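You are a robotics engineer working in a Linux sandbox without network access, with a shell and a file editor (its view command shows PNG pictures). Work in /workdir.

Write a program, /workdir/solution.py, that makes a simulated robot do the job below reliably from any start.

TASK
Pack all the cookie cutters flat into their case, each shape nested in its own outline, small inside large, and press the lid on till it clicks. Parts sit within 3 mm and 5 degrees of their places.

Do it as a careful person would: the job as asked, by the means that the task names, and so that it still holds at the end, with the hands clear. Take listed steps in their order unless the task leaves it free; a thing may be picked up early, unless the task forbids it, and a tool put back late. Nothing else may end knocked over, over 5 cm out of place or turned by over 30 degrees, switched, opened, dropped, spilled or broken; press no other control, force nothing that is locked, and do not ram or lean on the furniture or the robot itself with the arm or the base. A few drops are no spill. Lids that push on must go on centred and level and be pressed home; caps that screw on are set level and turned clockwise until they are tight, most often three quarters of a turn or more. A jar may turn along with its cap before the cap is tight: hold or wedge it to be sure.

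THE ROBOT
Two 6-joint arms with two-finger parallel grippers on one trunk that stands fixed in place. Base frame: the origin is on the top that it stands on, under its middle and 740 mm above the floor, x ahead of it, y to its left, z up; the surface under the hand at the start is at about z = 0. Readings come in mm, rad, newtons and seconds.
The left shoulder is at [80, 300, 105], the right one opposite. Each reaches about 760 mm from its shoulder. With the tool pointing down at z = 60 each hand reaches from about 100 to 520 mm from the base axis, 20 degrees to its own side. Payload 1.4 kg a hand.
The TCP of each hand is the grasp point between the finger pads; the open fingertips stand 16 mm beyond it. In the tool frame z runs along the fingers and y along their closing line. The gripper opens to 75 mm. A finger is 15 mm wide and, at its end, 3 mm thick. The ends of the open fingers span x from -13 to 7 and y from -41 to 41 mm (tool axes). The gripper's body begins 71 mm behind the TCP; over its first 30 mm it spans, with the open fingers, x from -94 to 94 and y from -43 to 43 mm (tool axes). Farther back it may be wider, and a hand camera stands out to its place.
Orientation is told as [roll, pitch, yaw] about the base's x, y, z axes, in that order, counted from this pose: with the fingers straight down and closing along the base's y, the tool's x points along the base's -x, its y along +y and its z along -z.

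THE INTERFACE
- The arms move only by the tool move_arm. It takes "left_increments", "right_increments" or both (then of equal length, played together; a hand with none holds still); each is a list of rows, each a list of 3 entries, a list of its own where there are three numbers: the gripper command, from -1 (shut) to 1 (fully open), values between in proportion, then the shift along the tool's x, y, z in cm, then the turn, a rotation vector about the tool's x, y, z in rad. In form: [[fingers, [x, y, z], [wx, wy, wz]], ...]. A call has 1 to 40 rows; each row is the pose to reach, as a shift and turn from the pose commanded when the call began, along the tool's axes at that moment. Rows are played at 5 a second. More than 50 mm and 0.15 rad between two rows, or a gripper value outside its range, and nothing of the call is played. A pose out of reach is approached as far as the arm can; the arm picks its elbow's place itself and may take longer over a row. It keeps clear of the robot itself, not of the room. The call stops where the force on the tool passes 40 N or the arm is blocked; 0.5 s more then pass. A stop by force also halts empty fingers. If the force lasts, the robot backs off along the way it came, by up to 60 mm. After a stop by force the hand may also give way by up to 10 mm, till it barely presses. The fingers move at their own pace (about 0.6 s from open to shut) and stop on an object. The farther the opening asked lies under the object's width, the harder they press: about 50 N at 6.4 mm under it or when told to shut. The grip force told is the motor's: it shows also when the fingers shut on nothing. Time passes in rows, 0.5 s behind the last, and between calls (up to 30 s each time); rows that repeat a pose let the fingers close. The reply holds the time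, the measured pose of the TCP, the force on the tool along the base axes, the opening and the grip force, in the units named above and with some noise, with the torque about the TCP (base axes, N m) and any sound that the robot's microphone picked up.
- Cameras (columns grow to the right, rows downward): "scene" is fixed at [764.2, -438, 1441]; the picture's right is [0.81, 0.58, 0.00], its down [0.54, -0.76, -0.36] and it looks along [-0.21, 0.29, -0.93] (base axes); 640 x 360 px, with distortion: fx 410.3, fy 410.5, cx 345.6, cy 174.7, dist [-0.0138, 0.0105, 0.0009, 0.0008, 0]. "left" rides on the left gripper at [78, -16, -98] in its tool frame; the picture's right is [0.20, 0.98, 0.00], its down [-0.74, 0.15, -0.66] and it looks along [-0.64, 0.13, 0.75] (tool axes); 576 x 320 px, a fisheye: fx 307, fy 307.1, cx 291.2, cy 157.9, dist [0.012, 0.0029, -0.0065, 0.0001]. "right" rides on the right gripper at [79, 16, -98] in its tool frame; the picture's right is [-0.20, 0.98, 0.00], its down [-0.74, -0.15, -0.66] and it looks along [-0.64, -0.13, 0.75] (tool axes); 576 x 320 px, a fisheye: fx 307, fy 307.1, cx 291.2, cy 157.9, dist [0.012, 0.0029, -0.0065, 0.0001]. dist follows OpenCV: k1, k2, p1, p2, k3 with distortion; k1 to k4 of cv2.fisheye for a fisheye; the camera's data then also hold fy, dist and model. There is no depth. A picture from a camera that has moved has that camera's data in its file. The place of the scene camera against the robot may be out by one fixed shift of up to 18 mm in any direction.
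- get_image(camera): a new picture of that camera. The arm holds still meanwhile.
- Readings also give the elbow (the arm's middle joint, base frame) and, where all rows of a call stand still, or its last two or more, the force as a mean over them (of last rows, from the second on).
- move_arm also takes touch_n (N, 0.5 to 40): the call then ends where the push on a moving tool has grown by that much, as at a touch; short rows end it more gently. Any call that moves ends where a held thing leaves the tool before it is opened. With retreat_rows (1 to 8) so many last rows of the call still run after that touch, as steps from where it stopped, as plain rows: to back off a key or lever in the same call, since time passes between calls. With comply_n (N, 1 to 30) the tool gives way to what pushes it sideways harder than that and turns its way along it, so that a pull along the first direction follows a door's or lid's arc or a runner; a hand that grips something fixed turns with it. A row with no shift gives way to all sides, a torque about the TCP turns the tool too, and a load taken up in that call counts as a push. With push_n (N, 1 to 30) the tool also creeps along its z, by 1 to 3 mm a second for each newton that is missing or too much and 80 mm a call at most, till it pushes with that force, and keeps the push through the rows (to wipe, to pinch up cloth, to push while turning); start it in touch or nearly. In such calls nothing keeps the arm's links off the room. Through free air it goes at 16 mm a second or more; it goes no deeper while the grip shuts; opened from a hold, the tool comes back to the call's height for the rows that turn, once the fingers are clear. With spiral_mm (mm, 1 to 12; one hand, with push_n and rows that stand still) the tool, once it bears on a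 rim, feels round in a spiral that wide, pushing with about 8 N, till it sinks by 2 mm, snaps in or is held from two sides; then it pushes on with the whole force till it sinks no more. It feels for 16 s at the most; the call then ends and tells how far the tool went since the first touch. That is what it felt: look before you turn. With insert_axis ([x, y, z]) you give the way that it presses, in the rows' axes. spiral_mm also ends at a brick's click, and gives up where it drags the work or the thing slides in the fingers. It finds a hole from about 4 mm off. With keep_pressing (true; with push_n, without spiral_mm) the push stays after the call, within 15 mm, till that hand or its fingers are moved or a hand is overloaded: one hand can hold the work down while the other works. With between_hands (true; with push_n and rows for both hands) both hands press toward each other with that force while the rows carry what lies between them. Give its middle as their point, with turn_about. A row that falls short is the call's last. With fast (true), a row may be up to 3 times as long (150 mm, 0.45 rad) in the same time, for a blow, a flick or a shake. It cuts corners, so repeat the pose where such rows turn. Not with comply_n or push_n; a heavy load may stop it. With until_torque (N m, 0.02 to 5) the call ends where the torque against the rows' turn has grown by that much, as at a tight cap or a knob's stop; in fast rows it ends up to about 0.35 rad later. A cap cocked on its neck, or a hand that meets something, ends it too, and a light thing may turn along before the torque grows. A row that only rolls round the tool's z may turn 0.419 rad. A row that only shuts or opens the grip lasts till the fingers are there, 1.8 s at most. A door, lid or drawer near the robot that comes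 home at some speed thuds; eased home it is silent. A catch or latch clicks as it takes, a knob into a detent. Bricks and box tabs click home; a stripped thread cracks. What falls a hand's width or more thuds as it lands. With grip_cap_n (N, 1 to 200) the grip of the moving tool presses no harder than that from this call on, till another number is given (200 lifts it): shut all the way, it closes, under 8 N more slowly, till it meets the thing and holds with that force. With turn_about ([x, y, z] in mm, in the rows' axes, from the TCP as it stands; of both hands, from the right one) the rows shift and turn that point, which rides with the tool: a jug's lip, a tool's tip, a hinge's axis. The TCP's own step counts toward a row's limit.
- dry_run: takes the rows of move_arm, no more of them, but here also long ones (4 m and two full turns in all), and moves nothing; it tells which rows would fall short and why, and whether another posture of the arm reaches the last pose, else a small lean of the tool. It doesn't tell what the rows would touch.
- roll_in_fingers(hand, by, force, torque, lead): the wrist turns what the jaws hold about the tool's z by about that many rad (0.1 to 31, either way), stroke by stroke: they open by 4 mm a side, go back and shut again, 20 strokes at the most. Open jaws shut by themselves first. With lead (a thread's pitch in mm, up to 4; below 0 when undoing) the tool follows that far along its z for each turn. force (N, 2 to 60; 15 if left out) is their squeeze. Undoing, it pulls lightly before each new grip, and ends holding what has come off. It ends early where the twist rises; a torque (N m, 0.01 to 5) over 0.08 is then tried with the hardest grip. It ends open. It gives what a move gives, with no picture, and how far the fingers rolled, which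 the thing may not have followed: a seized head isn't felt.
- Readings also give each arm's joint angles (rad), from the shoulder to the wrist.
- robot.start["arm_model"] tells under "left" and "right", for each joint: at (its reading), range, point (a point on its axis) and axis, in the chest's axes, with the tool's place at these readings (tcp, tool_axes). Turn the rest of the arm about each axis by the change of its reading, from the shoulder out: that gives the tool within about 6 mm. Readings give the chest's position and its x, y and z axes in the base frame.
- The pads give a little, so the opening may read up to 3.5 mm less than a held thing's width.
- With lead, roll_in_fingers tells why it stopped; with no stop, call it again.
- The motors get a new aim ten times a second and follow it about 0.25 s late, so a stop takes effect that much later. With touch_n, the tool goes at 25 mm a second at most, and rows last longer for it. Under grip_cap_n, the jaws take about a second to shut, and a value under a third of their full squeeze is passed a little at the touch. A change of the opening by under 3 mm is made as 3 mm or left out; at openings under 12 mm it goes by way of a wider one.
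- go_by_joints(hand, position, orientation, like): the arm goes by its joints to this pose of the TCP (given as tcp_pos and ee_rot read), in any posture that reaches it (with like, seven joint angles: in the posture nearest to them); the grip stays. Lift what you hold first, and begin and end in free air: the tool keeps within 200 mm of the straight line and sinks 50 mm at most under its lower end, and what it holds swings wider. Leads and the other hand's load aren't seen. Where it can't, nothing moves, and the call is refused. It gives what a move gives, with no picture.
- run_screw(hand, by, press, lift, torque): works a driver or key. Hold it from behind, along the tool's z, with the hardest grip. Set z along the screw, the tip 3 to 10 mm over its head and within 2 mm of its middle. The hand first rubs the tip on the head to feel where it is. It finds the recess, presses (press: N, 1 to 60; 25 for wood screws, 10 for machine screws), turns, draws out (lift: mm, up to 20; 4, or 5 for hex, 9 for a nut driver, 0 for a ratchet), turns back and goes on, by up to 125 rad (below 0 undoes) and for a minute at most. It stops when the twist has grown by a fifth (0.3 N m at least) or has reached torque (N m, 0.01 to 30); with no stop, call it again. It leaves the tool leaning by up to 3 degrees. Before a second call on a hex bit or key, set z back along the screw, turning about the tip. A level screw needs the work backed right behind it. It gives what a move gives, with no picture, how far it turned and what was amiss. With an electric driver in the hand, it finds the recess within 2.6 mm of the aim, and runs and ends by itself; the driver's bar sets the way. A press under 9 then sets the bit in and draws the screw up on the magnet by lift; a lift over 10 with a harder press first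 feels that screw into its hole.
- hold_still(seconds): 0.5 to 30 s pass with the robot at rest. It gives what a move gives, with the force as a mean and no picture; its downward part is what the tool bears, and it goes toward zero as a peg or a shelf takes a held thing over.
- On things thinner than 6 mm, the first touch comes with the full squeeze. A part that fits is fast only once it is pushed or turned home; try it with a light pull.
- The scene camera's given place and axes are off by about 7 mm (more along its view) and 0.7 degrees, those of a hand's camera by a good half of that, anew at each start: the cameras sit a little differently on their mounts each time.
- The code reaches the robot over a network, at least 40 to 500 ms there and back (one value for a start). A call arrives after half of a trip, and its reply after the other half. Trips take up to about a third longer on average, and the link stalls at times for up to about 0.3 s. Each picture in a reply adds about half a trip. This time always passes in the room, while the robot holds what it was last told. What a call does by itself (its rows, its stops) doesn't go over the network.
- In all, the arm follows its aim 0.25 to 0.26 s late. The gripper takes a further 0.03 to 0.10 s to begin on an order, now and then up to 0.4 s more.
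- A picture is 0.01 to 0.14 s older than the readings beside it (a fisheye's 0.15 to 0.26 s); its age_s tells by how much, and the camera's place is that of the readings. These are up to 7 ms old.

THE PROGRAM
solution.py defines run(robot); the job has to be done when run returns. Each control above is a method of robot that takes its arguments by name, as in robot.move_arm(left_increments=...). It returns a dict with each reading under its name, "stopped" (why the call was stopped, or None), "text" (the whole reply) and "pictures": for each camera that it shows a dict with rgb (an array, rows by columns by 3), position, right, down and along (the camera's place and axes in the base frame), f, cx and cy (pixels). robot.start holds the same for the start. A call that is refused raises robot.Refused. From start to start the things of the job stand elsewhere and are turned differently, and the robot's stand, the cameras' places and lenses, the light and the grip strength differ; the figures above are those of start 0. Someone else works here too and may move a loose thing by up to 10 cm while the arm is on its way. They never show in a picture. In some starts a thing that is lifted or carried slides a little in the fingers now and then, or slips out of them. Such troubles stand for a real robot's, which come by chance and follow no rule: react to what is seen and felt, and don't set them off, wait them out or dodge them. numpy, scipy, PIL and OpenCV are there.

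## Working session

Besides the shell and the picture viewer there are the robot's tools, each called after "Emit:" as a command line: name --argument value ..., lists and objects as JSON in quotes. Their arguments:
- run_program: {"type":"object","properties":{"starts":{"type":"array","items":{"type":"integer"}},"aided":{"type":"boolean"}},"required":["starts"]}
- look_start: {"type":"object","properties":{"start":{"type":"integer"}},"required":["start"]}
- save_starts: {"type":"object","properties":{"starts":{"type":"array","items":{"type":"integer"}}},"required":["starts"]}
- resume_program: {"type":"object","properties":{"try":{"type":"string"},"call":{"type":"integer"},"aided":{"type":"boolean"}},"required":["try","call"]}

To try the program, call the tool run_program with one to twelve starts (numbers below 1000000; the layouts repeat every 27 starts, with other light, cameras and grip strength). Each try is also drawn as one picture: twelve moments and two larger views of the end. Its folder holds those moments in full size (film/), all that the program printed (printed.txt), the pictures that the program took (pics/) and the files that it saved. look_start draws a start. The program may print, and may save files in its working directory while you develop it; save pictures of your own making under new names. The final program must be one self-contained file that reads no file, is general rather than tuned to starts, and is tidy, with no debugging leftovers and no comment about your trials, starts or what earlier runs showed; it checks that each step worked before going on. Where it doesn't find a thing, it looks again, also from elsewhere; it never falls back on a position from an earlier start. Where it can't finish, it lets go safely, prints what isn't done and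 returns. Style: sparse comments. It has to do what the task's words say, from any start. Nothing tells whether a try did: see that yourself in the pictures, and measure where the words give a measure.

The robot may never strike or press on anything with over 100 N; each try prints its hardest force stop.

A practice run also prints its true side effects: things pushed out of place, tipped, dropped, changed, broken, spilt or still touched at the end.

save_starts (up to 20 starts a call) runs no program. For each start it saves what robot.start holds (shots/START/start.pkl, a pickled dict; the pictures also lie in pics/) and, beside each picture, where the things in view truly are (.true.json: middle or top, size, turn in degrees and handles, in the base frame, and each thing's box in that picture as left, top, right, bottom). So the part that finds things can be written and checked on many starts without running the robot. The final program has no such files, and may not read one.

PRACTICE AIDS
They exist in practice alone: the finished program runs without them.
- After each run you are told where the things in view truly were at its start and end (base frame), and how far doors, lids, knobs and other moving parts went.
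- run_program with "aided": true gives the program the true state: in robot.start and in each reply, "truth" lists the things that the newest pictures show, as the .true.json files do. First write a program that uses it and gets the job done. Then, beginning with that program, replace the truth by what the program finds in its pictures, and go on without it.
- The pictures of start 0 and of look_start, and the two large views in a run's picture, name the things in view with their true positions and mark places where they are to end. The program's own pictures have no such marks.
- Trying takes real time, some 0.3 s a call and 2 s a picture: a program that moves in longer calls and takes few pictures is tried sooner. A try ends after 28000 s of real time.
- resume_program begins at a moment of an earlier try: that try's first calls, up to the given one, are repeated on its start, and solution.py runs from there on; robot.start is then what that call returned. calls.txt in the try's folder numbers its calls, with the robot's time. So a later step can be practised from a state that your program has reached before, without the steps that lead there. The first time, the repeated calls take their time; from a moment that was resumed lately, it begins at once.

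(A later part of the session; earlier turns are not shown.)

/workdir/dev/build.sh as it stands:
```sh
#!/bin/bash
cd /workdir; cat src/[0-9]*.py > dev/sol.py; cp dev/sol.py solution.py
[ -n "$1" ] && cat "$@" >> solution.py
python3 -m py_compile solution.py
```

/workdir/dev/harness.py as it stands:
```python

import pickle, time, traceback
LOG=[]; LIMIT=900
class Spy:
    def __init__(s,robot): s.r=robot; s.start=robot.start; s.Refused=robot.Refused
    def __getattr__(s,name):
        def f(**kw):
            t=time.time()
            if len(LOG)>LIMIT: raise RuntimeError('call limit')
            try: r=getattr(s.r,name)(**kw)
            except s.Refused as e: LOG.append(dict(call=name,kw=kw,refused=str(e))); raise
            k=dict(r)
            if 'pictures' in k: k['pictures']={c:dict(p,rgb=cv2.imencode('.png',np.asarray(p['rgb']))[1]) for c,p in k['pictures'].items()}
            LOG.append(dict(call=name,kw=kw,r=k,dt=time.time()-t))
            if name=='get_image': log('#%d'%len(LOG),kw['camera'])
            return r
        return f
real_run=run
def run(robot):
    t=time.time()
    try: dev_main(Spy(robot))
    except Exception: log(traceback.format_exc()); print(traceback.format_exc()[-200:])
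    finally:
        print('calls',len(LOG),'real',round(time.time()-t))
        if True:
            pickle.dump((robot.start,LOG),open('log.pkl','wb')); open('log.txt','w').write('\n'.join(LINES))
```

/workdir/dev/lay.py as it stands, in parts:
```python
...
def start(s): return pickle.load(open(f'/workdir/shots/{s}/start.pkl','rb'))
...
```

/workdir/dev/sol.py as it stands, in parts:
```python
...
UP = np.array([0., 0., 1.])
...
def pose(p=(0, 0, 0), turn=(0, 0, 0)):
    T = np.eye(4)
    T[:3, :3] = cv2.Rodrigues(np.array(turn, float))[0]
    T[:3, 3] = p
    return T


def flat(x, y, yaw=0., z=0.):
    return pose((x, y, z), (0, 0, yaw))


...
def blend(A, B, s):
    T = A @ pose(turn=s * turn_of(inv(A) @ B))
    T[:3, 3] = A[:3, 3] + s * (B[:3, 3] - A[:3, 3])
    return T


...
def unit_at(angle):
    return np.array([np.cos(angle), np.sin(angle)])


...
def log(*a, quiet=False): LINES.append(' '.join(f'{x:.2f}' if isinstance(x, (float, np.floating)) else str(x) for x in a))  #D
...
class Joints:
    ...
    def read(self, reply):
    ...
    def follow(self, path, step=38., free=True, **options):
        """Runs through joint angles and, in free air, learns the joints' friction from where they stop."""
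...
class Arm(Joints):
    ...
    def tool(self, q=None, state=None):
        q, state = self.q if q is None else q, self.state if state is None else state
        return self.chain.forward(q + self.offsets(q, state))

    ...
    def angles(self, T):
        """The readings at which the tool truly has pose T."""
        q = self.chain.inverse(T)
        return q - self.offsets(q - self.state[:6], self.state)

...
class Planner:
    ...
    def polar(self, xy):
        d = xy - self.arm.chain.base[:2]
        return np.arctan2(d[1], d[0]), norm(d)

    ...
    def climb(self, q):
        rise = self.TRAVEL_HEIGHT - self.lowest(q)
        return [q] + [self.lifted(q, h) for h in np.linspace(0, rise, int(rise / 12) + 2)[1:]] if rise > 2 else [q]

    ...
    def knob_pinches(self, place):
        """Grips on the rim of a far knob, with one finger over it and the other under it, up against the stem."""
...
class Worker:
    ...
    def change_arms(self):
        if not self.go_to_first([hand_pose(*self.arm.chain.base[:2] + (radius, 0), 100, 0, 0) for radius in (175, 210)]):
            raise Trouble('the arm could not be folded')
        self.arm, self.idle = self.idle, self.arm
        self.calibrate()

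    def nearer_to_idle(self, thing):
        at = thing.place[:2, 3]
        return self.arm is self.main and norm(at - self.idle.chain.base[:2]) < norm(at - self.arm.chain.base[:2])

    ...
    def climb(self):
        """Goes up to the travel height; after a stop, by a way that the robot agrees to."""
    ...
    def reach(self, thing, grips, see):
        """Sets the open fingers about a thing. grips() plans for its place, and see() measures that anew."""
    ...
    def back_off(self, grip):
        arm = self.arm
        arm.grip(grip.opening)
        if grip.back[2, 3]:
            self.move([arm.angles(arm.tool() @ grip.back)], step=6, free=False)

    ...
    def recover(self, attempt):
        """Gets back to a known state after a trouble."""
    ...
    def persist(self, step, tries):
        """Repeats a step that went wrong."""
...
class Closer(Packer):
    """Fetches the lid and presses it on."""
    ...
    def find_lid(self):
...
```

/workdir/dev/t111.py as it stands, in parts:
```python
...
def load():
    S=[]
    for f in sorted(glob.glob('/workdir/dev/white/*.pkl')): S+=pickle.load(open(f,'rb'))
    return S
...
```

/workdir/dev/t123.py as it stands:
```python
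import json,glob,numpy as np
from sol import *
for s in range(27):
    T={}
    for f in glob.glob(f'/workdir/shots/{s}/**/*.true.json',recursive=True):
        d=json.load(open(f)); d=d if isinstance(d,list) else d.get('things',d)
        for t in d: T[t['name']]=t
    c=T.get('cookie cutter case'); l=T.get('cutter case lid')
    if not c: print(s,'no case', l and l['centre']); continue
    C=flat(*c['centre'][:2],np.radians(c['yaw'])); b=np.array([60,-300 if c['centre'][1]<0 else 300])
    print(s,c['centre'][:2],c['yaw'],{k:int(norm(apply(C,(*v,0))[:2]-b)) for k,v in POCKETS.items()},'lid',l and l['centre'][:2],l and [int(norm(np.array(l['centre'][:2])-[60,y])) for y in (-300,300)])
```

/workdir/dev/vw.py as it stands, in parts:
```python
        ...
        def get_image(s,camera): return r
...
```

```bash
cd /workdir; for f in runs/04[0-9]_*/log.txt runs/05[0-9]_*/log.txt; do awk -v f=$(basename $(dirname $f)) '/^pick lid/{p=$0} /^glide/{g=$NF} /^take lid/{t=$0} /^dragged/{gsub(/[\[\]]/," ",p); split(p,a," "); gsub(/[\[\]]/," ",t); split(t,b," "); d=$0; gsub(/[\[\]]/," ",d); split(d,c," "); printf "%s at %s %s J6 %s q3 %s gap %s miss %s %s %s -> %s %s w %s dz %s\n", f,a[3],a[4],a[14],g,b[4],b[5],b[6],b[7],c[2],c[3],c[4],c[5]}' $f; done | head -90
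```

```text
041_start36 at 788.8 -193.3 J6 -1614.1 q3 1.09 gap 16.80 miss 0.6 0.6 -1.6 -> 517. -453.7 w 16.20 dz -2.58
041_start43 at 768.8 -135.5 J6 -1456.1 q3 1.10 gap 17.20 miss 1.2 2.3 -0.8 -> 538.7 -486.9 w 0.00 dz -3.23
041_start45 at 724.9 -217.6 J6 1527.6 q3 1.59 gap 17.10 miss -0.9 -0.7 -1.3 -> 495.7 -522.1 w 16.70 dz -0.17
041_start46 at 699.9 -93.8 J6 1547.8 q3 1.59 gap 17.10 miss -0.9 -1.1 -1.1 -> 564.5 -196.7 w 0.00 dz -1.99
041_start47 at 674.1 -42.4 J6 -1529.6 q3 1.62 gap 17.20 miss -0.1 -0.7 -1. -> 541.9 -364.3 w 16.80 dz -2.33
041_start50 at 769.4 -273.2 J6 1652.7 q3 1.33 gap 17.40 miss 0.2 -1. -0.6 -> 509.9 -551.4 w 0.00 dz -2.88
041_start52 at 782.9 -224.3 J6 1550.8 q3 1.16 gap 17.10 miss -1.8 -1. 0.4 -> 756. -242.9 w 0.00 dz -0.41
041_start52 at 779.9 -225.3 J6 1544.7 q3 1.20 gap 16.70 miss -1.5 -0.1 -1. -> 536. -278.1 w 1.10 dz -1.54
041_start59 at 731.9 -98.6 J6 1586.5 q3 1.37 gap 17.00 miss -2.4 -1. -1.1 -> 523.5 -385.4 w 16.60 dz -1.30
041_start75 at 701.9 -100.4 J6 -1527. q3 1.60 gap 16.90 miss -0.2 0.4 -0.4 -> 298.2 214.1 w 16.70 dz 3.97
042_start108 at 822.2 -108.2 J6 1627.1 q3 0.46 gap 16.60 miss 6.8 -1.7 -0.5 -> 664. 114.6 w 0.00 dz -6.29
042_start108 at 706.6 88.2 J6 -1552.8 q3 0.85 gap 17.30 miss 6.5 -2.6 -4. -> 238.8 140. w 15.40 dz 0.45
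042_start110 at 746. -265.8 J6 1561.6 q3 1.43 gap 17.00 miss 2.1 -7.9 -1.1 -> 485.4 -524.3 w 16.60 dz -1.13
042_start111 at 779.6 -169.5 J6 -1486.1 q3 1.07 gap 17.20 miss 6.1 0.9 -1.6 -> 457.7 -566.1 w 16.60 dz -2.40
042_start116 at 680.5 -53.9 J6 -1573.9 q3 1.57 gap 17.20 miss 5.7 -3.5 -3.8 -> 230.9 154.2 w 16.90 dz -0.49
042_start119 at 794.1 -167. J6 1600.5 q3 0.94 gap 17.10 miss 7.6 -0.3 1.6 -> 428.7 -583.8 w 15.90 dz -3.60
042_start120 at 793.3 -153.7 J6 -1530.1 q3 0.91 gap 17.10 miss 6.1 -3.4 -1.4 -> 468.9 -530.8 w 16.40 dz -0.83
042_start125 at 708.8 -582.3 J6 -1639. q3 1.29 gap 17.20 miss 2.3 -5.7 -2.2 -> 457.4 -563.4 w 16.90 dz -3.89
042_start134 at 807.5 -184.7 J6 -1507. q3 0.81 gap 17.10 miss 5.5 -4.5 -1.4 -> 512.2 -447.9 w 16.70 dz -2.17
042_start60 at 809.8 60.9 J6 -1618.3 q3 0.51 gap 16.60 miss 2.2 -2.5 -1.4 -> 508.9 239.8 w 15.80 dz -6.94
042_start60 at 504.5 235.9 J6 -1509.4 q3 1.36 gap 17.30 miss 7.3 1.5 -4.3 -> 188.1 150.7 w 15.80 dz 0.97
046_start107 at 807.8 -184.2 J6 -1512.9 q3 0.82 gap 17.20 miss 5.6 -4.1 -2.2 -> 634.2 -424.9 w 0.00 dz -3.10
046_start129 at 692.6 -92.4 J6 -1532.4 q3 1.57 gap 17.10 miss 5.9 -4.4 -1.7 -> 328.2 136.8 w 0.00 dz -4.21
046_start138 at 811.4 -124.2 J6 -1534.3 q3 0.68 gap 17.10 miss 6.3 3.1 -2.3 -> 463.5 -576.2 w 16.20 dz -1.44
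046_start83 at 746.4 -267.2 J6 1561.6 q3 1.43 gap 17.40 miss 0.9 -8.8 -1.2 -> 487.4 -526.2 w 16.60 dz -0.99
046_start87 at 811.5 62.2 J6 -1612.4 q3 0.48 gap 16.40 miss 3.1 -1.6 -1.2 -> 509.4 241.7 w 15.30 dz -5.88
046_start87 at 506.4 234.4 J6 -1511.4 q3 1.36 gap 17.00 miss 8. 2.3 1. -> 186.5 151.6 w 16.80 dz 0.00
046_start89 at 684. -62.8 J6 -1571.4 q3 1.60 gap 16.90 miss 4.1 -3.9 -3. -> 231. 150.9 w 13.70 dz 1.33
046_start91 at 818. -280. J6 1586.4 q3 0.81 gap 17.20 miss 3. -6.6 -0.9 -> 444.7 -578.6 w 14.90 dz -4.31
046_start92 at 793.4 -164.7 J6 1599. q3 0.94 gap 16.80 miss 8. -0. 1.1 -> 430.3 -583.2 w 0.70 dz 0.81
046_start98 at 713.3 -580.6 J6 -1637.9 q3 1.28 gap 17.00 miss 3.2 -6.3 -1.2 -> 444.4 -586.6 w 16.70 dz -4.52
047_start216 at 822.7 -108.1 J6 1619.3 q3 0.49 gap 16.90 miss 5. -2.9 -1.4 -> 261.3 135.1 w 16.30 dz -0.30
047_start220 at 743.4 -189.2 J6 1510.6 q3 1.41 gap 17.10 miss 5. -5.1 -1.3 -> 421.7 -625.4 w 16.70 dz -0.85
047_start221 at 731.5 -100.5 J6 1585. q3 1.33 gap 16.80 miss 4.9 -5.2 -1.5 -> 520.8 -388.1 w 0.00 dz -2.41
047_start225 at 790.7 -195.2 J6 -1608.1 q3 1.02 gap 17.10 miss 7.4 -4.3 -1.9 -> 515.6 -454. w 16.60 dz -3.13
047_start228 at 793.2 -154.4 J6 -1527.5 q3 0.94 gap 16.50 miss 5.3 -3.9 -3.5 -> 500.8 -519.3 w 15.50 dz -0.28
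047_start232 at 778. -135.8 J6 -1455.1 q3 1.06 gap 17.00 miss 6.2 -1.4 -2.5 -> 296. 118.6 w 16.50 dz 3.94
047_start234 at 724.7 -218.3 J6 1528.6 q3 1.53 gap 17.00 miss 5.1 -6.1 -0.5 -> 703.5 -354. w 0.00 dz -1.28
047_start234 at 730.3 -305.4 J6 1533.6 q3 1.51 gap 16.80 miss 1.8 -7.6 1. -> 727. -360.1 w 0.50 dz -4.79
047_start234 at 729. -296.1 J6 1532.9 q3 1.53 gap 16.80 miss 3. -7.1 -0.5 -> 466.9 -572. w 16.60 dz 0.91
047_start235 at 699.6 -93.2 J6 1544.8 q3 1.54 gap 17.00 miss 6.2 -2.4 -2.5 -> 548.2 -350.7 w 16.70 dz -1.05
056_start270 at 823.5 -108.3 J6 -1649.2 q3 0.49 gap 16.80 miss 3.1 -1.9 0.4 -> 258.7 138. w 15.70 dz -1.33
056_start282 at 793.5 -154.7 J6 -1527.1 q3 0.95 gap 16.60 miss 4.5 -3.4 -4.7 -> 588.4 -496.8 w 0.00 dz -3.69
056_start286 at 777.4 -132.7 J6 -1459.1 q3 1.07 gap 17.30 miss 6.6 -0.8 -1.6 -> 292.3 121.2 w 16.60 dz 3.43
056_start303 at 811.6 62.5 J6 -1613.2 q3 0.45 gap 15.40 miss -0.2 0.7 -5.2 -> 809. 74.9 w 0.00 dz -1.85
057_start276 at 810.7 61.5 J6 1650.9 q3 0.49 gap 16.50 miss 1.3 -2.2 -1.3 -> 510.2 237.3 w 15.10 dz -6.72
057_start276 at 508.2 234.2 J6 -1512.4 q3 1.38 gap 17.10 miss 8.1 1.4 0.1 -> 405.9 268.5 w 0.00 dz -2.01
057_start276 at 466.6 265.2 J6 -1513. q3 1.40 gap 17.10 miss 7.8 1. -1.3 -> 216.9 161.9 w 16.80 dz -0.56
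057_start287 at 709.1 -583.3 J6 -1636.5 q3 1.28 gap 16.90 miss 3.7 -6.8 -1.7 -> 483.2 -516.8 w 16.60 dz -4.78
057_start288 at 725.3 -217.6 J6 1526.2 q3 1.55 gap 17.10 miss 4.8 -5.5 -0.7 -> 495.3 -523.6 w 16.40 dz -0.10
057_start289 at 699.2 -93.7 J6 1543.7 q3 1.54 gap 15.60 miss 7.1 -4.5 -1. -> 670.1 -248.7 w 0.00 dz -3.06
057_start291 at 693.3 -92.8 J6 -1534.9 q3 1.57 gap 17.10 miss 5.5 -4.7 -2.2 -> 284.7 131.5 w 16.20 dz 2.49
057_start330 at 812.2 61.7 J6 -1605.3 q3 0.47 gap 16.40 miss 1.9 -2.1 0.3 -> 797.4 100.2 w 0.00 dz 6.76
057_start330 at 810.7 90.9 J6 -1574.3 q3 0.56 gap 16.90 miss 4.6 -4.8 -0.4 -> 783.6 127.7 w 0.00 dz -4.45
057_start330 at 803.4 110.3 J6 -1536.3 q3 0.70 gap 16.90 miss 4.2 -5.8 0.2 -> 507.2 215.1 w 15.90 dz -10.11
057_start330 at 507.3 212.2 J6 -1508.3 q3 1.49 gap 16.90 miss 7.1 -0.3 -3. -> 230.5 142.1 w 16.60 dz -0.60
057_start357 at 811.3 61.1 J6 -1621.9 q3 0.50 gap 16.50 miss 1.4 -2.9 -1.2 -> 799.9 91. w 0.00 dz -3.68
057_start357 at 814.9 76.3 J6 -1625.8 q3 0.49 gap 15.00 miss 3.4 -2. 0.2 -> 810.1 89.1 w 0.00 dz -0.40
```

```bash
cd /workdir; grep -n "^#" runs/057_start357/log.txt | awk -F: '$1>1612 && $1<1660' | head; cd dev; python3 - <<'E'
import pickle,numpy as np
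st,L=pickle.load(open('/workdir/runs/057_start357/log.pkl','rb'))
import re
lines=open('/workdir/runs/057_start357/log.txt').read().split('\n')
n=int([l for l in lines[:1632] if l.startswith('#')][-1][1:].split()[0])
for k in range(n-1,n+12):
    e=L[k]; r=e['r']; 
    tr=[(t['centre'],t['yaw'],t['tilt']) for t in r.get('truth',[]) if 'lid' in t['name']]
    print(k+1,e['call'],len(e['kw'].get('left_increments',[])),r.get('time_s'),r.get('left_tcp_pos'),r.get('left_finger_gap'),r.get('left_force'),r.get('stopped'),tr if e['call']=='get_image' else '', 'leaves' if 'left the' in r.get('text','') else '')
E
```

```text
1613:#978 left
1618:#980 left
1640:#1001 right
1645:#1005 right
1650:#1010 right
1655:#1014 scene
1658:#1015 scene
980 get_image 0 None None None None None [([793.0, 60.0, 21.0], 30.0, 0)] 
981 move_arm 11 1161.0 [764.9, 64.7, 34.8] 26.0 [-10.4, 2.7, 2.1] None  
982 move_arm 9 1163.5 [771.5, 64.5, 31.8] 26.0 [-11.5, 3.4, 1.9] None  
983 move_arm 10 1166.1 [777.8, 65.4, 30.4] 26.0 [-12.8, 3.2, 1.6] None  
984 move_arm 15 1169.7 [783.2, 61.1, 28.6] 26.0 [-11.7, 4.7, 1.9] None  
985 move_arm 24 1175.1 [790.1, 61.3, 27.7] 26.0 [-9.4, 2.1, 2.8] None  
986 move_arm 2 1176.1 [790.2, 61.4, 27.7] 26.0 [-8.7, 1.7, 2.2] None  
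987 move_arm 1 1177.9 [790.0, 61.5, 25.9] 16.5 [-8.4, 1.7, 1.8] None  
988 move_arm 24 1182.9 [778.5, 93.9, 24.0] 0.0 [1.0, -0.9, 0.4] stopped in row 20 (left hand): the held thing left the tool; the commanded pose is now the measured one  leaves
989 move_arm 1 1183.9 [778.5, 93.8, 23.9] 26.0 [0.1, 0.6, -0.7] None  
990 move_arm 24 1189.3 [746.2, 94.6, 23.0] 26.0 [7.7, -2.1, -2.8] None  
991 move_arm 1 1190.1 [746.2, 94.5, 23.1] 26.0 [8.7, -2.4, -3.9] None  
992 dry_run 4 None None None None None  
```

```bash
cd /workdir/dev; python3 - <<'E'
import pickle,cv2,numpy as np
st,L=pickle.load(open('/workdir/runs/057_start357/log.pkl','rb'))
ims=[]
for n in (978,980):
    p=L[n-1]['r']['pictures']['left']; im=cv2.imdecode(p['rgb'],1)[...,::-1]
    ims.append(cv2.resize(im[40:280,170:410],(600,600),interpolation=cv2.INTER_CUBIC))
cv2.imwrite('/tmp/a.png',np.hstack(ims))
E
cat m2.py; cat ../src/40_kin.py | head -30
```

```text
LIMIT=260
def dev_main(robot):
    P=Closer(robot)
    P.prepare(); P.table.loose=[c for c in P.table.loose]; P.persist(P.close,5)
# ---------------------------------------------------------------- the arms

SHOULDER, UPPER_ARM, FOREARM, FOREARM_BEND, WRIST = 20., 264., 252.2, .2402, 73.9
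TCP = np.array([44.1, 0., 166.3])
DOWN = pose(turn=(0, PI, 0))
BY_BASE, BY_SHOULDER, BY_WRIST = np.eye(6)[[0, 1, 3]]


class Chain:
    """Kinematics of an arm, with the joints of both arms counted like those of the right one."""

    def __init__(self, start, side):
        model = start['arm_model'][side]
        self.base = np.array(start['chest position']) + np.r_[model['point'][0][:2], model['point'][1][2]]
        limits = np.array(model['range'])[[0, 1, 3, 4, 5, 6]] - np.array([0, 0, 0, 0, PI / 2, 0])[:, None]
        if side == 'left':
            limits[0] = -limits[0, ::-1]
        self.low, self.high = limits.T
        self.low[2] = FOREARM_BEND + .1

    def joints(self, q):
        """Places of the elbow, the wrist's first joint and its middle."""
        a = np.array([q[1], q[1] + q[2] - FOREARM_BEND, q[1] + q[2] + q[3]])
        links = np.array([UPPER_ARM, FOREARM, WRIST])
        r = SHOULDER + np.cumsum(links * np.sin(a))
        return self.base + np.c_[r * np.cos(q[0]), r * np.sin(q[0]), np.cumsum(links * np.cos(a))]

    def loads(self, q):
        """Measures of the weight that hangs on the shoulder, the elbow and the wrist."""
        elbow, wrist, hand = norm((self.joints(q) - self.base)[:, :2]) * np.r_[np.sign(q[1] + .08), 1, 1]
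```

View /tmp/a.png

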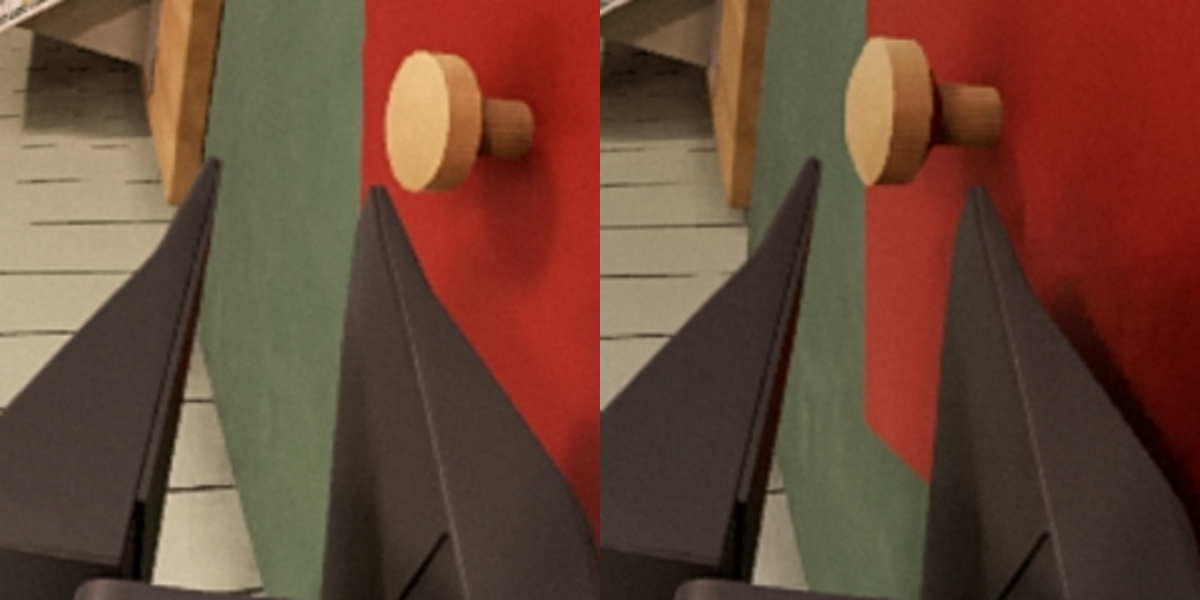

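```bash
cd /workdir; cat > dev/m9.py <<'E'
LIMIT=800
def lid_truth(job):
    r=job.robot.get_image(camera='scene')
    return next(((np.array(t['centre']),t['tilt']) for t in r['truth'] if 'lid' in t['name']),(np.zeros(3),-1))
def dev_main(robot):
    global print
    import builtins; say=builtins.print; print=lambda *a:None
    job=Closer(robot); job.persist(job.prepare,3); table=job.table; res=[]
    lid=job.find_lid()
    if job.nearer_to_idle(lid) and job.plan.polar(lid.place[:2,3])[1]>790: job.change_arms()
    arm,plan=job.arm,job.plan
    V=[(f,l) for l in (0,6) for f in (6,12,25,200)]
    rng=np.random.default_rng(int(abs(robot.start['left_tcp_pos'][2])*10))
    for k in list(rng.permutation(8))+list(rng.permutation(8)):
        force,lift=V[k]
        try:
            table.loose=[]
            lid=job.find_lid()
            grip=job.reach(lid,lambda:plan.knob_pinches(lid.place)[:8],job.see_lid)
            if grip is None: res.append('none'); break
            t0=lid_truth(job); q3=arm.q[2]
            arm.grip(0,grip_cap_n=force); w0=arm.width
            t1=lid_truth(job); T0=arm.tool()
            way=np.r_[unit_at(plan.polar(lid.place[:2,3])[0]),0]
            if w0>8:
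                arm.follow([arm.angles(pose(-way*40*s+UP*lift*min(1,3*s))@T0) for s in np.linspace(0,1,7)[1:]],step=16,free=False)
            w1=arm.width; T1=arm.tool(); t2=lid_truth(job)
            log('TRIAL',force,lift,'q3',q3,'gap',w0,w1,'close',(t1[0]-t0[0])@way,t1[1],'tool',(T1-T0)[:3,3]@way,(T1-T0)[2,3],'lid',(t2[0]-t1[0])@way,t2[0][2],t2[1])
            res.append(f'{force}/{lift}:{w1:.0f}')
            if w1>8:
                back=flat(*way[:2]*(-(t2[0]-t0[0])@way+(T1-T0)[:3,3]@way))@T0
                arm.follow([arm.angles(blend(T1,back,s)) for s in (.33,.66,1)],step=16,free=False)
            job.back_off(grip); job.climb()
        except Trouble as e:
            log('TROUBLE',e); res.append('T'); job.recover(1)
    print=say; print(' '.join(res))
E
dev/build.sh dev/harness.py dev/m9.py; cd dev; python3 t123.py 2>/dev/null | head -30
```

```text
0 [438.0, -198.0] -45.0 {'star': 412, 'heart': 453, 'round': 330, 'square': 379} lid [805.0, -118.0] [766, 854]
1 [320.0, -300.0] -90.0 {'star': 308, 'heart': 308, 'round': 219, 'square': 219} lid [590.0, -389.0] [537, 869]
2 [438.0, -198.0] -45.0 {'star': 412, 'heart': 453, 'round': 330, 'square': 379} lid [742.0, -263.0] [683, 884]
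3 [438.0, -198.0] -45.0 {'star': 412, 'heart': 453, 'round': 330, 'square': 379} lid [807.0, -121.0] [768, 857]
4 no case [736.0, -189.0, 21.0]
5 [368.0, -127.0] -45.0 {'star': 388, 'heart': 409, 'round': 299, 'square': 326} lid [721.0, -90.0] [693, 767]
6 [500.0, -80.0] 0.0 {'star': 475, 'heart': 552, 'round': 432, 'square': 515} lid [793.0, 60.0] [816, 771]
7 no case [779.0, -188.0, 21.0]
8 [368.0, -198.0] -45.0 {'star': 349, 'heart': 385, 'round': 264, 'square': 310} lid [681.0, -60.0] [665, 717]
9 [403.0, -163.0] -45.0 {'star': 397, 'heart': 429, 'round': 311, 'square': 350} lid [789.0, -202.0] [735, 885]
10 [438.0, -198.0] -45.0 {'star': 412, 'heart': 453, 'round': 330, 'square': 379} lid [791.0, -276.0] [731, 930]
11 [438.0, -198.0] -45.0 {'star': 412, 'heart': 453, 'round': 330, 'square': 379} lid [781.0, -172.0] [732, 861]
12 [438.0, -198.0] -45.0 {'star': 412, 'heart': 453, 'round': 330, 'square': 379} lid [798.0, -156.0] [751, 867]
13 [368.0, -127.0] -45.0 {'star': 388, 'heart': 409, 'round': 299, 'square': 326} lid [694.0, -154.0] [650, 779]
14 [368.0, -127.0] -45.0 {'star': 388, 'heart': 409, 'round': 299, 'square': 326} lid [685.0, -235.0] [628, 822]
15 [269.0, -297.0] 135.0 {'star': 217, 'heart': 145, 'round': 272, 'square': 219} lid [-120.0, -189.0] [211, 521]
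16 [438.0, -198.0] -45.0 {'star': 412, 'heart': 453, 'round': 330, 'square': 379} lid [761.0, -124.0] [722, 819]
17 [438.0, -198.0] -45.0 {'star': 412, 'heart': 453, 'round': 330, 'square': 379} lid [702.0, -578.0] [699, 1087]
18 [403.0, -233.0] -45.0 {'star': 367, 'heart': 412, 'round': 287, 'square': 343} lid [733.0, -230.0] [676, 856]
19 [368.0, -127.0] -45.0 {'star': 388, 'heart': 409, 'round': 299, 'square': 326} lid [706.0, -102.0] [675, 760]
20 [368.0, -127.0] -45.0 {'star': 388, 'heart': 409, 'round': 299, 'square': 326} lid [668.0, -44.0] [659, 698]
21 [438.0, -198.0] -45.0 {'star': 412, 'heart': 453, 'round': 330, 'square': 379} lid [700.0, -99.0] [670, 754]
22 [368.0, 198.0] -135.0 {'star': 385, 'heart': 349, 'round': 310, 'square': 264} lid [388.0, -206.0] [341, 603]
23 [438.0, -198.0] -45.0 {'star': 412, 'heart': 453, 'round': 330, 'square': 379} lid [756.0, -276.0] [696, 903]
24 [269.0, -297.0] 135.0 {'star': 217, 'heart': 145, 'round': 272, 'square': 219} lid [-115.0, -159.0] [224, 491]
25 [368.0, -127.0] -45.0 {'star': 388, 'heart': 409, 'round': 299, 'square': 326} lid [759.0, -208.0] [705, 864]
26 [368.0, -127.0] -45.0 {'star': 388, 'heart': 409, 'round': 299, 'square': 326} lid [809.0, -181.0] [758, 890]
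```

Emit:
run_program --starts '[2,10,23,26,357,234]' --aided true

```text
start 2: the program ran to its end; ended at 723 s after 443 calls; force stops 0; side effects: none; picture: runs/058_start2/film.png
truly, at the start (base frame, mm): large star cutter middle [250.0, 119.0, 11.0], turned -176.0 degrees; medium star cutter middle [527.0, 11.0, 11.0], turned -171.0 degrees; small star cutter middle [562.0, -84.0, 11.0], turned -107.0 degrees; large heart cutter middle [358.0, -500.0, 11.0], turned -63.0 degrees; medium heart cutter middle [327.0, 0.0, 11.0], turned -99.0 degrees; small heart cutter middle [349.0, -369.0, 11.0], turned 28.0 degrees; large round cutter middle [699.0, -522.0, 11.0], turned 41.0 degrees; medium round cutter middle [218.0, -321.0, 11.0], turned 50.0 degrees; small round cutter middle [497.0, -611.0, 11.0], turned -85.0 degrees; tiny round cutter middle [243.0, -214.0, 11.0], turned 21.0 degrees; large square cutter middle [526.0, -408.0, 11.0], turned 173.0 degrees; medium square cutter middle [208.0, -66.0, 11.0], turned -147.0 degrees; small square cutter middle [434.0, 27.0, 11.0], turned -71.0 degrees; cutter case lid middle [742.0, -263.0, 21.0], turned 69.0 degrees; cookie cutter case middle [438.0, -198.0, 18.0], turned -45.0 degrees
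truly, at the end (base frame, mm): large star cutter middle [250.0, 119.0, 11.0], turned -176.0 degrees; medium star cutter middle [527.0, 11.0, 11.0], turned -171.0 degrees; small star cutter middle [562.0, -84.0, 11.0], turned -107.0 degrees; large heart cutter middle [358.0, -500.0, 11.0], turned -63.0 degrees; medium heart cutter middle [327.0, 0.0, 11.0], turned -99.0 degrees; small heart cutter middle [349.0, -369.0, 11.0], turned 28.0 degrees; large round cutter middle [699.0, -522.0, 11.0], turned 41.0 degrees; small round cutter middle [497.0, -611.0, 11.0], turned -85.0 degrees; tiny round cutter middle [243.0, -214.0, 11.0], turned 21.0 degrees; large square cutter middle [526.0, -408.0, 11.0], turned 173.0 degrees; medium square cutter middle [208.0, -66.0, 11.0], turned -147.0 degrees; small square cutter middle [434.0, 27.0, 11.0], turned -71.0 degrees; cutter case lid middle [799.0, -264.0, 21.0], turned 42.0 degrees; cookie cutter case middle [438.0, -198.0, 18.0], turned -45.0 degrees
6/6:17 200/0:16 25/0:17 25/6:16 6/0:17 12/0:17 200/6:16 12/6:17 6/6:17 12/0:17 25/6:16 12/6:17 200/6:16 200/0:16 25/0:16 6/0:0
calls 443 real 744

start 10: the program ran to its end; ended at 715 s after 432 calls; force stops 0; side effects: none; picture: runs/058_start10/film.png
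truly, at the start (base frame, mm): large star cutter middle [237.0, 108.0, 11.0], turned -69.0 degrees; medium star cutter middle [253.0, -218.0, 11.0], turned -123.0 degrees; small star cutter middle [430.0, 23.0, 11.0], turned -77.0 degrees; large heart cutter middle [543.0, -349.0, 11.0], turned -152.0 degrees; medium heart cutter middle [513.0, -69.0, 11.0], turned 150.0 degrees; small heart cutter middle [566.0, 0.0, 11.0], turned 61.0 degrees; large round cutter middle [734.0, -546.0, 11.0], turned 82.0 degrees; medium round cutter middle [299.0, -389.0, 11.0], turned 68.0 degrees; small round cutter middle [435.0, -495.0, 11.0], turned 180.0 degrees; tiny round cutter middle [302.0, -92.0, 11.0], turned 95.0 degrees; large square cutter middle [363.0, -335.0, 11.0], turned 63.0 degrees; medium square cutter middle [143.0, -267.0, 11.0], turned 49.0 degrees; small square cutter middle [373.0, -12.0, 11.0], turned -151.0 degrees; cutter case lid middle [791.0, -276.0, 21.0], turned 71.0 degrees; cookie cutter case middle [438.0, -198.0, 18.0], turned -45.0 degrees
truly, at the end (base frame, mm): large star cutter middle [237.0, 108.0, 11.0], turned -69.0 degrees; medium star cutter middle [253.0, -218.0, 11.0], turned -123.0 degrees; small star cutter middle [430.0, 23.0, 11.0], turned -77.0 degrees; large heart cutter middle [543.0, -349.0, 11.0], turned -152.0 degrees; medium heart cutter middle [513.0, -69.0, 11.0], turned 150.0 degrees; small heart cutter middle [566.0, 0.0, 11.0], turned 61.0 degrees; large round cutter middle [734.0, -546.0, 11.0], turned 82.0 degrees; medium round cutter middle [299.0, -389.0, 11.0], turned 68.0 degrees; small round cutter middle [435.0, -495.0, 11.0], turned 180.0 degrees; tiny round cutter middle [302.0, -92.0, 11.0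], turned 95.0 degrees; large square cutter middle [363.0, -335.0, 11.0], turned 63.0 degrees; medium square cutter middle [143.0, -267.0, 11.0], turned 49.0 degrees; small square cutter middle [373.0, -12.0, 11.0], turned -151.0 degrees; cutter case lid middle [790.0, -260.0, 21.0], turned -4.0 degrees; cookie cutter case middle [438.0, -198.0, 18.0], turned -45.0 degrees
200/0:16 12/6:17 6/6:17 6/0:17 200/6:15 12/0:17 25/6:16 25/0:16 25/0:16 6/6:16 12/6:16 25/6:15 12/0:17 6/0:14 200/0:15 200/6:16
calls 432 real 754

start 23: the program ran to its end; ended at 373 s after 247 calls; force stops 0; side effects: none; picture: runs/058_start23/film.png
truly, at the start (base frame, mm): large star cutter middle [177.0, 65.0, 11.0], turned 7.0 degrees; medium star cutter middle [204.0, -61.0, 11.0], turned 83.0 degrees; small star cutter middle [214.0, -148.0, 11.0], turned 144.0 degrees; large heart cutter middle [540.0, -544.0, 11.0], turned 43.0 degrees; medium heart cutter middle [274.0, 13.0, 11.0], turned 59.0 degrees; small heart cutter middle [269.0, -303.0, 11.0], turned -57.0 degrees; large round cutter middle [352.0, -370.0, 11.0], turned 169.0 degrees; medium round cutter middle [471.0, 6.0, 11.0], turned 111.0 degrees; small round cutter middle [653.0, -450.0, 11.0], turned 0.0 degrees; tiny round cutter middle [94.0, -45.0, 11.0], turned -60.0 degrees; large square cutter middle [483.0, -462.0, 11.0], turned 106.0 degrees; medium square cutter middle [316.0, -91.0, 11.0], turned 94.0 degrees; small square cutter middle [267.0, 137.0, 11.0], turned -169.0 degrees; cutter case lid middle [756.0, -276.0, 21.0], turned -28.0 degrees; cookie cutter case middle [438.0, -198.0, 18.0], turned -45.0 degrees
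truly, at the end (base frame, mm): large star cutter middle [177.0, 65.0, 11.0], turned 7.0 degrees; medium star cutter middle [204.0, -61.0, 11.0], turned 83.0 degrees; small star cutter middle [214.0, -148.0, 11.0], turned 144.0 degrees; large heart cutter middle [540.0, -544.0, 11.0], turned 43.0 degrees; medium heart cutter middle [274.0, 13.0, 11.0], turned 59.0 degrees; small heart cutter middle [269.0, -303.0, 11.0], turned -57.0 degrees; large round cutter middle [352.0, -370.0, 11.0], turned 169.0 degrees; medium round cutter middle [471.0, 6.0, 11.0], turned 111.0 degrees; small round cutter middle [653.0, -450.0, 11.0], turned 0.0 degrees; tiny round cutter middle [94.0, -45.0, 11.0], turned -60.0 degrees; large square cutter middle [483.0, -462.0, 11.0], turned 106.0 degrees; medium square cutter middle [316.0, -91.0, 11.0], turned 94.0 degrees; small square cutter middle [267.0, 137.0, 11.0], turned -169.0 degrees; cutter case lid middle [858.0, -267.0, 21.0], turned -39.0 degrees; cookie cutter case middle [438.0, -198.0, 18.0], turned -45.0 degrees
25/6:0 6/6:17 12/0:17 6/0:0 12/6:16 200/0:0 25/0:0 200/6:0 none
calls 247 real 386

start 26: the program ran to its end; ended at 357 s after 173 calls; force stops 1, the hardest at 40 N; side effects: none; picture: runs/058_start26/film.png
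truly, at the start (base frame, mm): large star cutter middle [348.0, 142.0, 11.0], turned 92.0 degrees; medium star cutter middle [158.0, 75.0, 11.0], turned 21.0 degrees; small star cutter middle [270.0, 58.0, 11.0], turned -72.0 degrees; large heart cutter middle [250.0, -274.0, 11.0], turned -102.0 degrees; medium heart cutter middle [426.0, 33.0, 11.0], turned -79.0 degrees; small heart cutter middle [444.0, -326.0, 11.0], turned -53.0 degrees; large round cutter middle [556.0, -519.0, 11.0], turned 99.0 degrees; medium round cutter middle [192.0, -182.0, 11.0], turned 169.0 degrees; small round cutter middle [546.0, -220.0, 11.0], turned -104.0 degrees; tiny round cutter middle [304.0, 250.0, 11.0], turned -39.0 degrees; large square cutter middle [472.0, -454.0, 11.0], turned -85.0 degrees; medium square cutter middle [181.0, -72.0, 11.0], turned -140.0 degrees; small square cutter middle [143.0, 189.0, 11.0], turned 92.0 degrees; cutter case lid middle [809.0, -181.0, 21.0], turned 135.0 degrees; cookie cutter case middle [368.0, -127.0, 18.0], turned -45.0 degrees
truly, at the end (base frame, mm): large star cutter middle [348.0, 142.0, 11.0], turned 92.0 degrees; medium star cutter middle [158.0, 75.0, 11.0], turned 21.0 degrees; small star cutter middle [270.0, 58.0, 11.0], turned -72.0 degrees; medium heart cutter middle [426.0, 33.0, 11.0], turned -79.0 degrees; small heart cutter middle [444.0, -326.0, 11.0], turned -53.0 degrees; large round cutter middle [556.0, -519.0, 11.0], turned 99.0 degrees; medium round cutter middle [192.0, -182.0, 11.0], turned 169.0 degrees; small round cutter middle [546.0, -220.0, 11.0], turned -104.0 degrees; tiny round cutter middle [304.0, 250.0, 11.0], turned -39.0 degrees; large square cutter middle [472.0, -454.0, 11.0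], turned -85.0 degrees; medium square cutter middle [181.0, -72.0, 11.0], turned -140.0 degrees; small square cutter middle [143.0, 189.0, 11.0], turned 92.0 degrees; cutter case lid middle [862.0, -173.0, 21.0], turned 138.0 degrees; cookie cutter case middle [368.0, -127.0, 18.0], turned -45.0 degrees
25/6:0 12/0:0 12/6:16 T 6/0:0 T none
calls 173 real 353

start 357: the program ran to its end; ended at 202 s after 120 calls; force stops 0; side effects: none; picture: runs/058_start357/film.png
truly, at the start (base frame, mm): large star cutter middle [73.0, -132.0, 11.0], turned 39.0 degrees; medium star cutter middle [333.0, -105.0, 11.0], turned -92.0 degrees; small star cutter middle [485.0, 115.0, 11.0], turned -56.0 degrees; large heart cutter middle [614.0, -233.0, 11.0], turned -57.0 degrees; medium heart cutter middle [257.0, 14.0, 11.0], turned 72.0 degrees; small heart cutter middle [517.0, -244.0, 11.0], turned 140.0 degrees; large round cutter middle [803.0, -160.0, 11.0], turned 114.0 degrees; medium round cutter middle [422.0, -275.0, 11.0], turned 130.0 degrees; small round cutter middle [741.0, -325.0, 11.0], turned 137.0 degrees; tiny round cutter middle [257.0, -59.0, 11.0], turned -163.0 degrees; large square cutter middle [489.0, 215.0, 11.0], turned 108.0 degrees; medium square cutter middle [334.0, -383.0, 11.0], turned -94.0 degrees; small square cutter middle [255.0, 188.0, 11.0], turned 112.0 degrees; cutter case lid middle [793.0, 60.0, 21.0], turned 30.0 degrees; cookie cutter case middle [500.0, -80.0, 18.0], turned 0.0 degrees
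truly, at the end (base frame, mm): large star cutter middle [73.0, -132.0, 11.0], turned 39.0 degrees; medium star cutter middle [333.0, -105.0, 11.0], turned -92.0 degrees; small star cutter middle [485.0, 115.0, 11.0], turned -56.0 degrees; large heart cutter middle [614.0, -233.0, 11.0], turned -57.0 degrees; medium heart cutter middle [257.0, 14.0, 11.0], turned 72.0 degrees; small heart cutter middle [517.0, -244.0, 11.0], turned 140.0 degrees; large round cutter middle [803.0, -160.0, 11.0], turned 114.0 degrees; medium round cutter middle [422.0, -275.0, 11.0], turned 130.0 degrees; small round cutter middle [741.0, -325.0, 11.0], turned 137.0 degrees; tiny round cutter middle [257.0, -59.0, 11.0], turned -163.0 degrees; large square cutter middle [489.0, 215.0, 11.0], turned 108.0 degrees; medium square cutter middle [334.0, -383.0, 11.0], turned -94.0 degrees; cutter case lid middle [819.0, 48.0, 21.0], turned 29.0 degrees; cookie cutter case middle [500.0, -80.0, 18.0], turned 0.0 degrees
6/0:0 200/6:0 none
calls 120 real 199

start 234: the program ran to its end; ended at 669 s after 384 calls; force stops 0; side effects: none; picture: runs/058_start234/film.png
truly, at the start (base frame, mm): large star cutter middle [231.0, 137.0, 11.0], turned 44.0 degrees; medium star cutter middle [278.0, -13.0, 11.0], turned -159.0 degrees; small star cutter middle [176.0, -198.0, 11.0], turned -86.0 degrees; large heart cutter middle [472.0, -417.0, 11.0], turned -52.0 degrees; medium heart cutter middle [195.0, -97.0, 11.0], turned 177.0 degrees; small heart cutter middle [345.0, -386.0, 11.0], turned 53.0 degrees; large round cutter middle [398.0, -620.0, 11.0], turned -126.0 degrees; medium round cutter middle [531.0, -85.0, 11.0], turned 167.0 degrees; small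 round cutter middle [642.0, -481.0, 11.0], turned 45.0 degrees; tiny round cutter middle [105.0, 20.0, 11.0], turned 124.0 degrees; large square cutter middle [526.0, -490.0, 11.0], turned 63.0 degrees; medium square cutter middle [242.0, -342.0, 11.0], turned 175.0 degrees; small square cutter middle [407.0, -18.0, 11.0], turned -28.0 degrees; cutter case lid middle [733.0, -230.0, 21.0], turned -120.0 degrees; cookie cutter case middle [403.0, -233.0, 18.0], turned -45.0 degrees
truly, at the end (base frame, mm): large star cutter middle [231.0, 137.0, 11.0], turned 44.0 degrees; medium star cutter middle [278.0, -13.0, 11.0], turned -159.0 degrees; small star cutter middle [176.0, -198.0, 11.0], turned -86.0 degrees; large heart cutter middle [472.0, -417.0, 11.0], turned -52.0 degrees; medium heart cutter middle [195.0, -97.0, 11.0], turned 177.0 degrees; small heart cutter middle [345.0, -386.0, 11.0], turned 53.0 degrees; large round cutter middle [398.0, -620.0, 11.0], turned -126.0 degrees; medium round cutter middle [531.0, -85.0, 11.0], turned 167.0 degrees; small round cutter middle [642.0, -481.0, 11.0], turned 45.0 degrees; tiny round cutter middle [105.0, 20.0, 11.0], turned 124.0 degrees; large square cutter middle [526.0, -490.0, 11.0], turned 63.0 degrees; medium square cutter middle [242.0, -342.0, 11.0], turned 175.0 degrees; small square cutter middle [407.0, -18.0, 11.0], turned -28.0 degrees; cutter case lid middle [869.0, -198.0, 21.0], turned -125.0 degrees; cookie cutter case middle [403.0, -233.0, 18.0], turned -45.0 degrees
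200/0:0 200/6:0 12/0:0 12/6:0 6/6:0 25/6:0 25/0:0 6/0:0 12/6:17 6/6:17 25/0:0 12/0:0 T none
calls 384 real 668
```

```bash
cd /workdir; for s in 2 10 23 26 357 234; do echo == $s; grep -h "^TRIAL" runs/058_start$s/log.txt | cut -c7-120; done
```

```text
== 2
6 6 q3 1.44 gap 17.40 17.20 close 2.00 0 tool -40.10 1.23 lid -38.91 21.00 0
200 0 q3 1.41 gap 16.40 16.10 close 2.00 0 tool -38.21 1.02 lid -36.91 21.00 0
25 0 q3 1.37 gap 16.90 16.60 close 2.05 0 tool -38.58 1.19 lid -36.91 21.00 0
25 6 q3 1.35 gap 16.90 16.40 close 1.00 0 tool -39.82 1.77 lid -37.91 21.00 0
6 0 q3 1.32 gap 17.40 17.20 close 2.00 0 tool -38.58 1.19 lid -36.87 21.00 0
12 0 q3 1.29 gap 17.20 16.90 close 2.00 0 tool -38.68 1.18 lid -37.87 21.00 0
200 6 q3 1.25 gap 16.40 16.10 close 2.00 0 tool -40.82 1.62 lid -39.86 21.00 0
12 6 q3 1.21 gap 17.20 16.90 close 1.00 0 tool -39.95 1.69 lid -38.86 21.00 0
6 6 q3 1.18 gap 17.40 16.90 close 2.00 0 tool -40.41 1.67 lid -38.86 21.00 0
12 0 q3 1.14 gap 17.20 16.90 close 3.00 0 tool -38.77 1.13 lid -37.86 21.00 0
25 6 q3 1.10 gap 16.90 16.40 close 2.05 0 tool -40.45 1.74 lid -38.91 21.00 0
12 6 q3 1.04 gap 17.20 16.90 close 1.00 0 tool -39.24 1.72 lid -37.91 21.00 0
200 6 q3 0.99 gap 16.40 15.90 close 2.00 0 tool -39.39 1.98 lid -37.91 21.00 0
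200 0 q3 0.93 gap 16.40 16.10 close 1.00 0 tool -38.13 1.60 lid -36.91 21.00 0
25 0 q3 0.88 gap 16.90 16.40 close 1.05 0 tool -39.06 1.44 lid -36.91 21.00 0
6 0 q3 0.75 gap 17.70 0.00 close 1.00 0 tool -37.61 7.92 lid -23.98 21.00 0
== 10
200 0 q3 0.84 gap 16.40 15.70 close 2.03 0 tool -38.29 0.02 lid -33.02 21.00 0
12 6 q3 0.85 gap 17.10 16.70 close 2.03 0 tool -41.04 0.70 lid -36.95 21.00 0
6 6 q3 0.87 gap 17.30 17.10 close 2.00 0 tool -38.47 0.39 lid -33.95 21.00 0
6 0 q3 0.82 gap 17.30 16.80 close 3.00 0 tool -38.10 -0.05 lid -31.96 21.00 0
200 6 q3 0.80 gap 16.10 15.20 close 3.03 0 tool -39.33 0.20 lid -30.96 21.00 0
12 0 q3 0.76 gap 17.10 16.60 close 3.00 0 tool -39.96 0.33 lid -31.96 21.00 0
25 6 q3 0.84 gap 16.90 16.10 close 2.00 0 tool -40.36 0.95 lid -32.95 21.00 0
25 0 q3 0.81 gap 16.70 15.70 close 2.02 0 tool -37.34 0.46 lid -28.94 21.00 0
25 0 q3 0.79 gap 16.70 16.20 close 1.03 0 tool -38.89 0.78 lid -30.94 21.00 0
6 6 q3 0.81 gap 17.30 16.50 close 2.00 0 tool -40.59 0.99 lid -31.92 21.00 0
12 6 q3 0.87 gap 17.10 16.40 close 1.00 0 tool -40.28 0.90 lid -32.97 21.00 0
25 6 q3 0.91 gap 16.80 15.30 close 1.00 0 tool -39.47 1.25 lid -31.93 21.00 0
12 0 q3 0.93 gap 17.10 16.70 close 1.00 0 tool -38.32 0.51 lid -31.94 21.00 0
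6 0 q3 0.94 gap 17.50 13.90 close 2.00 0 tool -1.67 2.28 lid 6.16 21.00 0
200 0 q3 0.74 gap 15.70 14.70 close 3.04 1 tool -38.18 -0.30 lid -27.93 21.00 0
200 6 q3 0.81 gap 16.40 15.80 close 2.00 0 tool -39.98 0.62 lid -32.91 21.00 0
== 23
25 6 q3 1.28 gap 0.00 0.00 close 15.03 0 tool 0.00 0.00 lid 0.00 21.00 0
6 6 q3 1.10 gap 17.20 17.00 close 2.00 0 tool -38.48 1.92 lid -37.01 21.00 0
12 0 q3 0.92 gap 17.00 16.80 close 2.00 0 tool -36.91 1.10 lid -34.95 21.00 0
6 0 q3 0.88 gap 17.20 0.00 close 2.00 0 tool -31.57 1.86 lid -13.96 21.00 0
12 6 q3 0.92 gap 17.00 16.30 close 1.03 0 tool -38.97 2.04 lid -35.98 21.00 0
200 0 q3 0.87 gap 0.00 0.00 close 29.08 0 tool 0.00 0.00 lid 0.00 21.00 0
25 0 q3 0.49 gap 16.80 0.00 close 1.04 0 tool -6.20 3.84 lid 10.03 21.00 0
200 6 q3 0.35 gap 0.00 0.00 close 12.15 0 tool 0.00 0.00 lid 0.00 21.00 0
== 26
25 6 q3 0.81 gap 16.00 0.00 close 3.12 0 tool -10.69 -1.32 lid 4.11 21.00 0
12 0 q3 0.67 gap 14.90 0.00 close 1.82 0 tool -11.20 -5.73 lid 1.98 21.00 0
12 6 q3 0.50 gap 17.00 15.80 close 2.13 0 tool -40.12 2.85 lid -37.48 21.00 0
6 0 q3 0.39 gap 0.20 0.20 close 6.08 0 tool 0.00 0.00 lid 0.00 21.00 0
== 357
6 0 q3 0.48 gap 16.50 0.00 close 1.91 0 tool -15.36 -0.96 lid 4.76 21.00 0
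200 6 q3 0.51 gap 0.00 0.00 close 23.66 0 tool 0.00 0.00 lid 0.00 21.00 0
== 234
200 0 q3 1.54 gap 0.00 0.00 close 40.91 0 tool 0.00 0.00 lid 0.00 21.00 0
200 6 q3 1.20 gap 0.00 0.00 close 41.80 0 tool 0.00 0.00 lid 0.00 21.00 0
12 0 q3 0.67 gap 16.80 0.00 close 1.98 0 tool -13.33 -2.64 lid 4.10 21.00 0
12 6 q3 0.60 gap 16.80 0.00 close 1.98 0 tool -38.10 -0.03 lid -16.12 21.00 0
6 6 q3 0.66 gap 17.00 0.00 close 0.99 0 tool -39.41 3.93 lid -22.34 21.00 0
25 6 q3 0.87 gap 16.80 0.00 close 0.99 0 tool -16.69 -1.67 lid 2.12 21.00 0
25 0 q3 0.73 gap 16.80 0.00 close 0.99 0 tool -12.43 -2.77 lid 6.08 21.00 0
6 0 q3 0.62 gap 17.00 0.20 close 1.98 0 tool -38.40 6.06 lid -22.20 21.00 0
12 6 q3 0.77 gap 17.00 16.60 close 0.99 0 tool -38.62 3.28 lid -35.61 21.00 0
6 6 q3 0.70 gap 17.30 16.60 close 0.99 0 tool -39.36 3.36 lid -35.48 21.00 0
25 0 q3 0.47 gap 0.00 0.00 close 7.63 0 tool 0.00 0.00 lid 0.00 21.00 0
12 0 q3 0.38 gap 0.00 0.00 close 4.24 0 tool 0.00 0.00 lid 0.00 21.00 0
```

```bash
cd /workdir; grep -n "grip_cap" runs/058_start234/calls.txt | cut -c1-160 | head -14; grep -n "grip_cap" runs/058_start2/calls.txt | cut -c1-160 | head -3; cat > solution.py <<'E'
import cv2,numpy as np
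def run(robot):
    r=robot.get_image(camera='right'); p=r['pictures']['right']
    im=np.asarray(p['rgb'])[...,::-1]
    cv2.imwrite('close.png',cv2.resize(im[60:260,190:390],(900,900),interpolation=cv2.INTER_CUBIC))
    print(robot.start['right_tcp_pos'],robot.start['right_ee_rot'],robot.start['right_finger_gap'],[t for t in r['truth'] if 'lid' in t['name']])
E
```

```text
(no output)
```

```bash
cd /workdir; sed -n '50,75p' runs/058_start2/calls.txt | cut -c1-140
```

```text
50 73.0 s get_image
51 74.6 s move_arm
52 74.8 s get_image
53 77.5 s move_arm
54 77.7 s get_image
55 79.9 s move_arm
56 81.7 s move_arm
57 84.6 s move_arm
58 86.0 s move_arm
59 86.3 s dry_run
60 91.8 s move_arm
61 95.1 s move_arm
62 96.0 s go_by_joints
63 96.3 s get_image
64 97.1 s dry_run
65 102.7 s move_arm
66 106.8 s move_arm
67 107.7 s go_by_joints
68 107.8 s get_image
69 109.9 s move_arm
70 110.0 s get_image
71 111.9 s move_arm
72 113.3 s move_arm
73 114.8 s move_arm
74 116.5 s move_arm
75 118.0 s move_arm
```

```bash
cd /workdir; python3 - <<'E'
import pickle
st,L=pickle.load(open('/workdir/runs/058_start2/log.pkl','rb'))
print([(k+1,e['kw']['grip_cap_n']) for k,e in enumerate(L) if 'grip_cap_n' in e['kw']][:4])
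E
```

```text
[(51, 6), (77, 200), (103, 25), (129, 25)]
```

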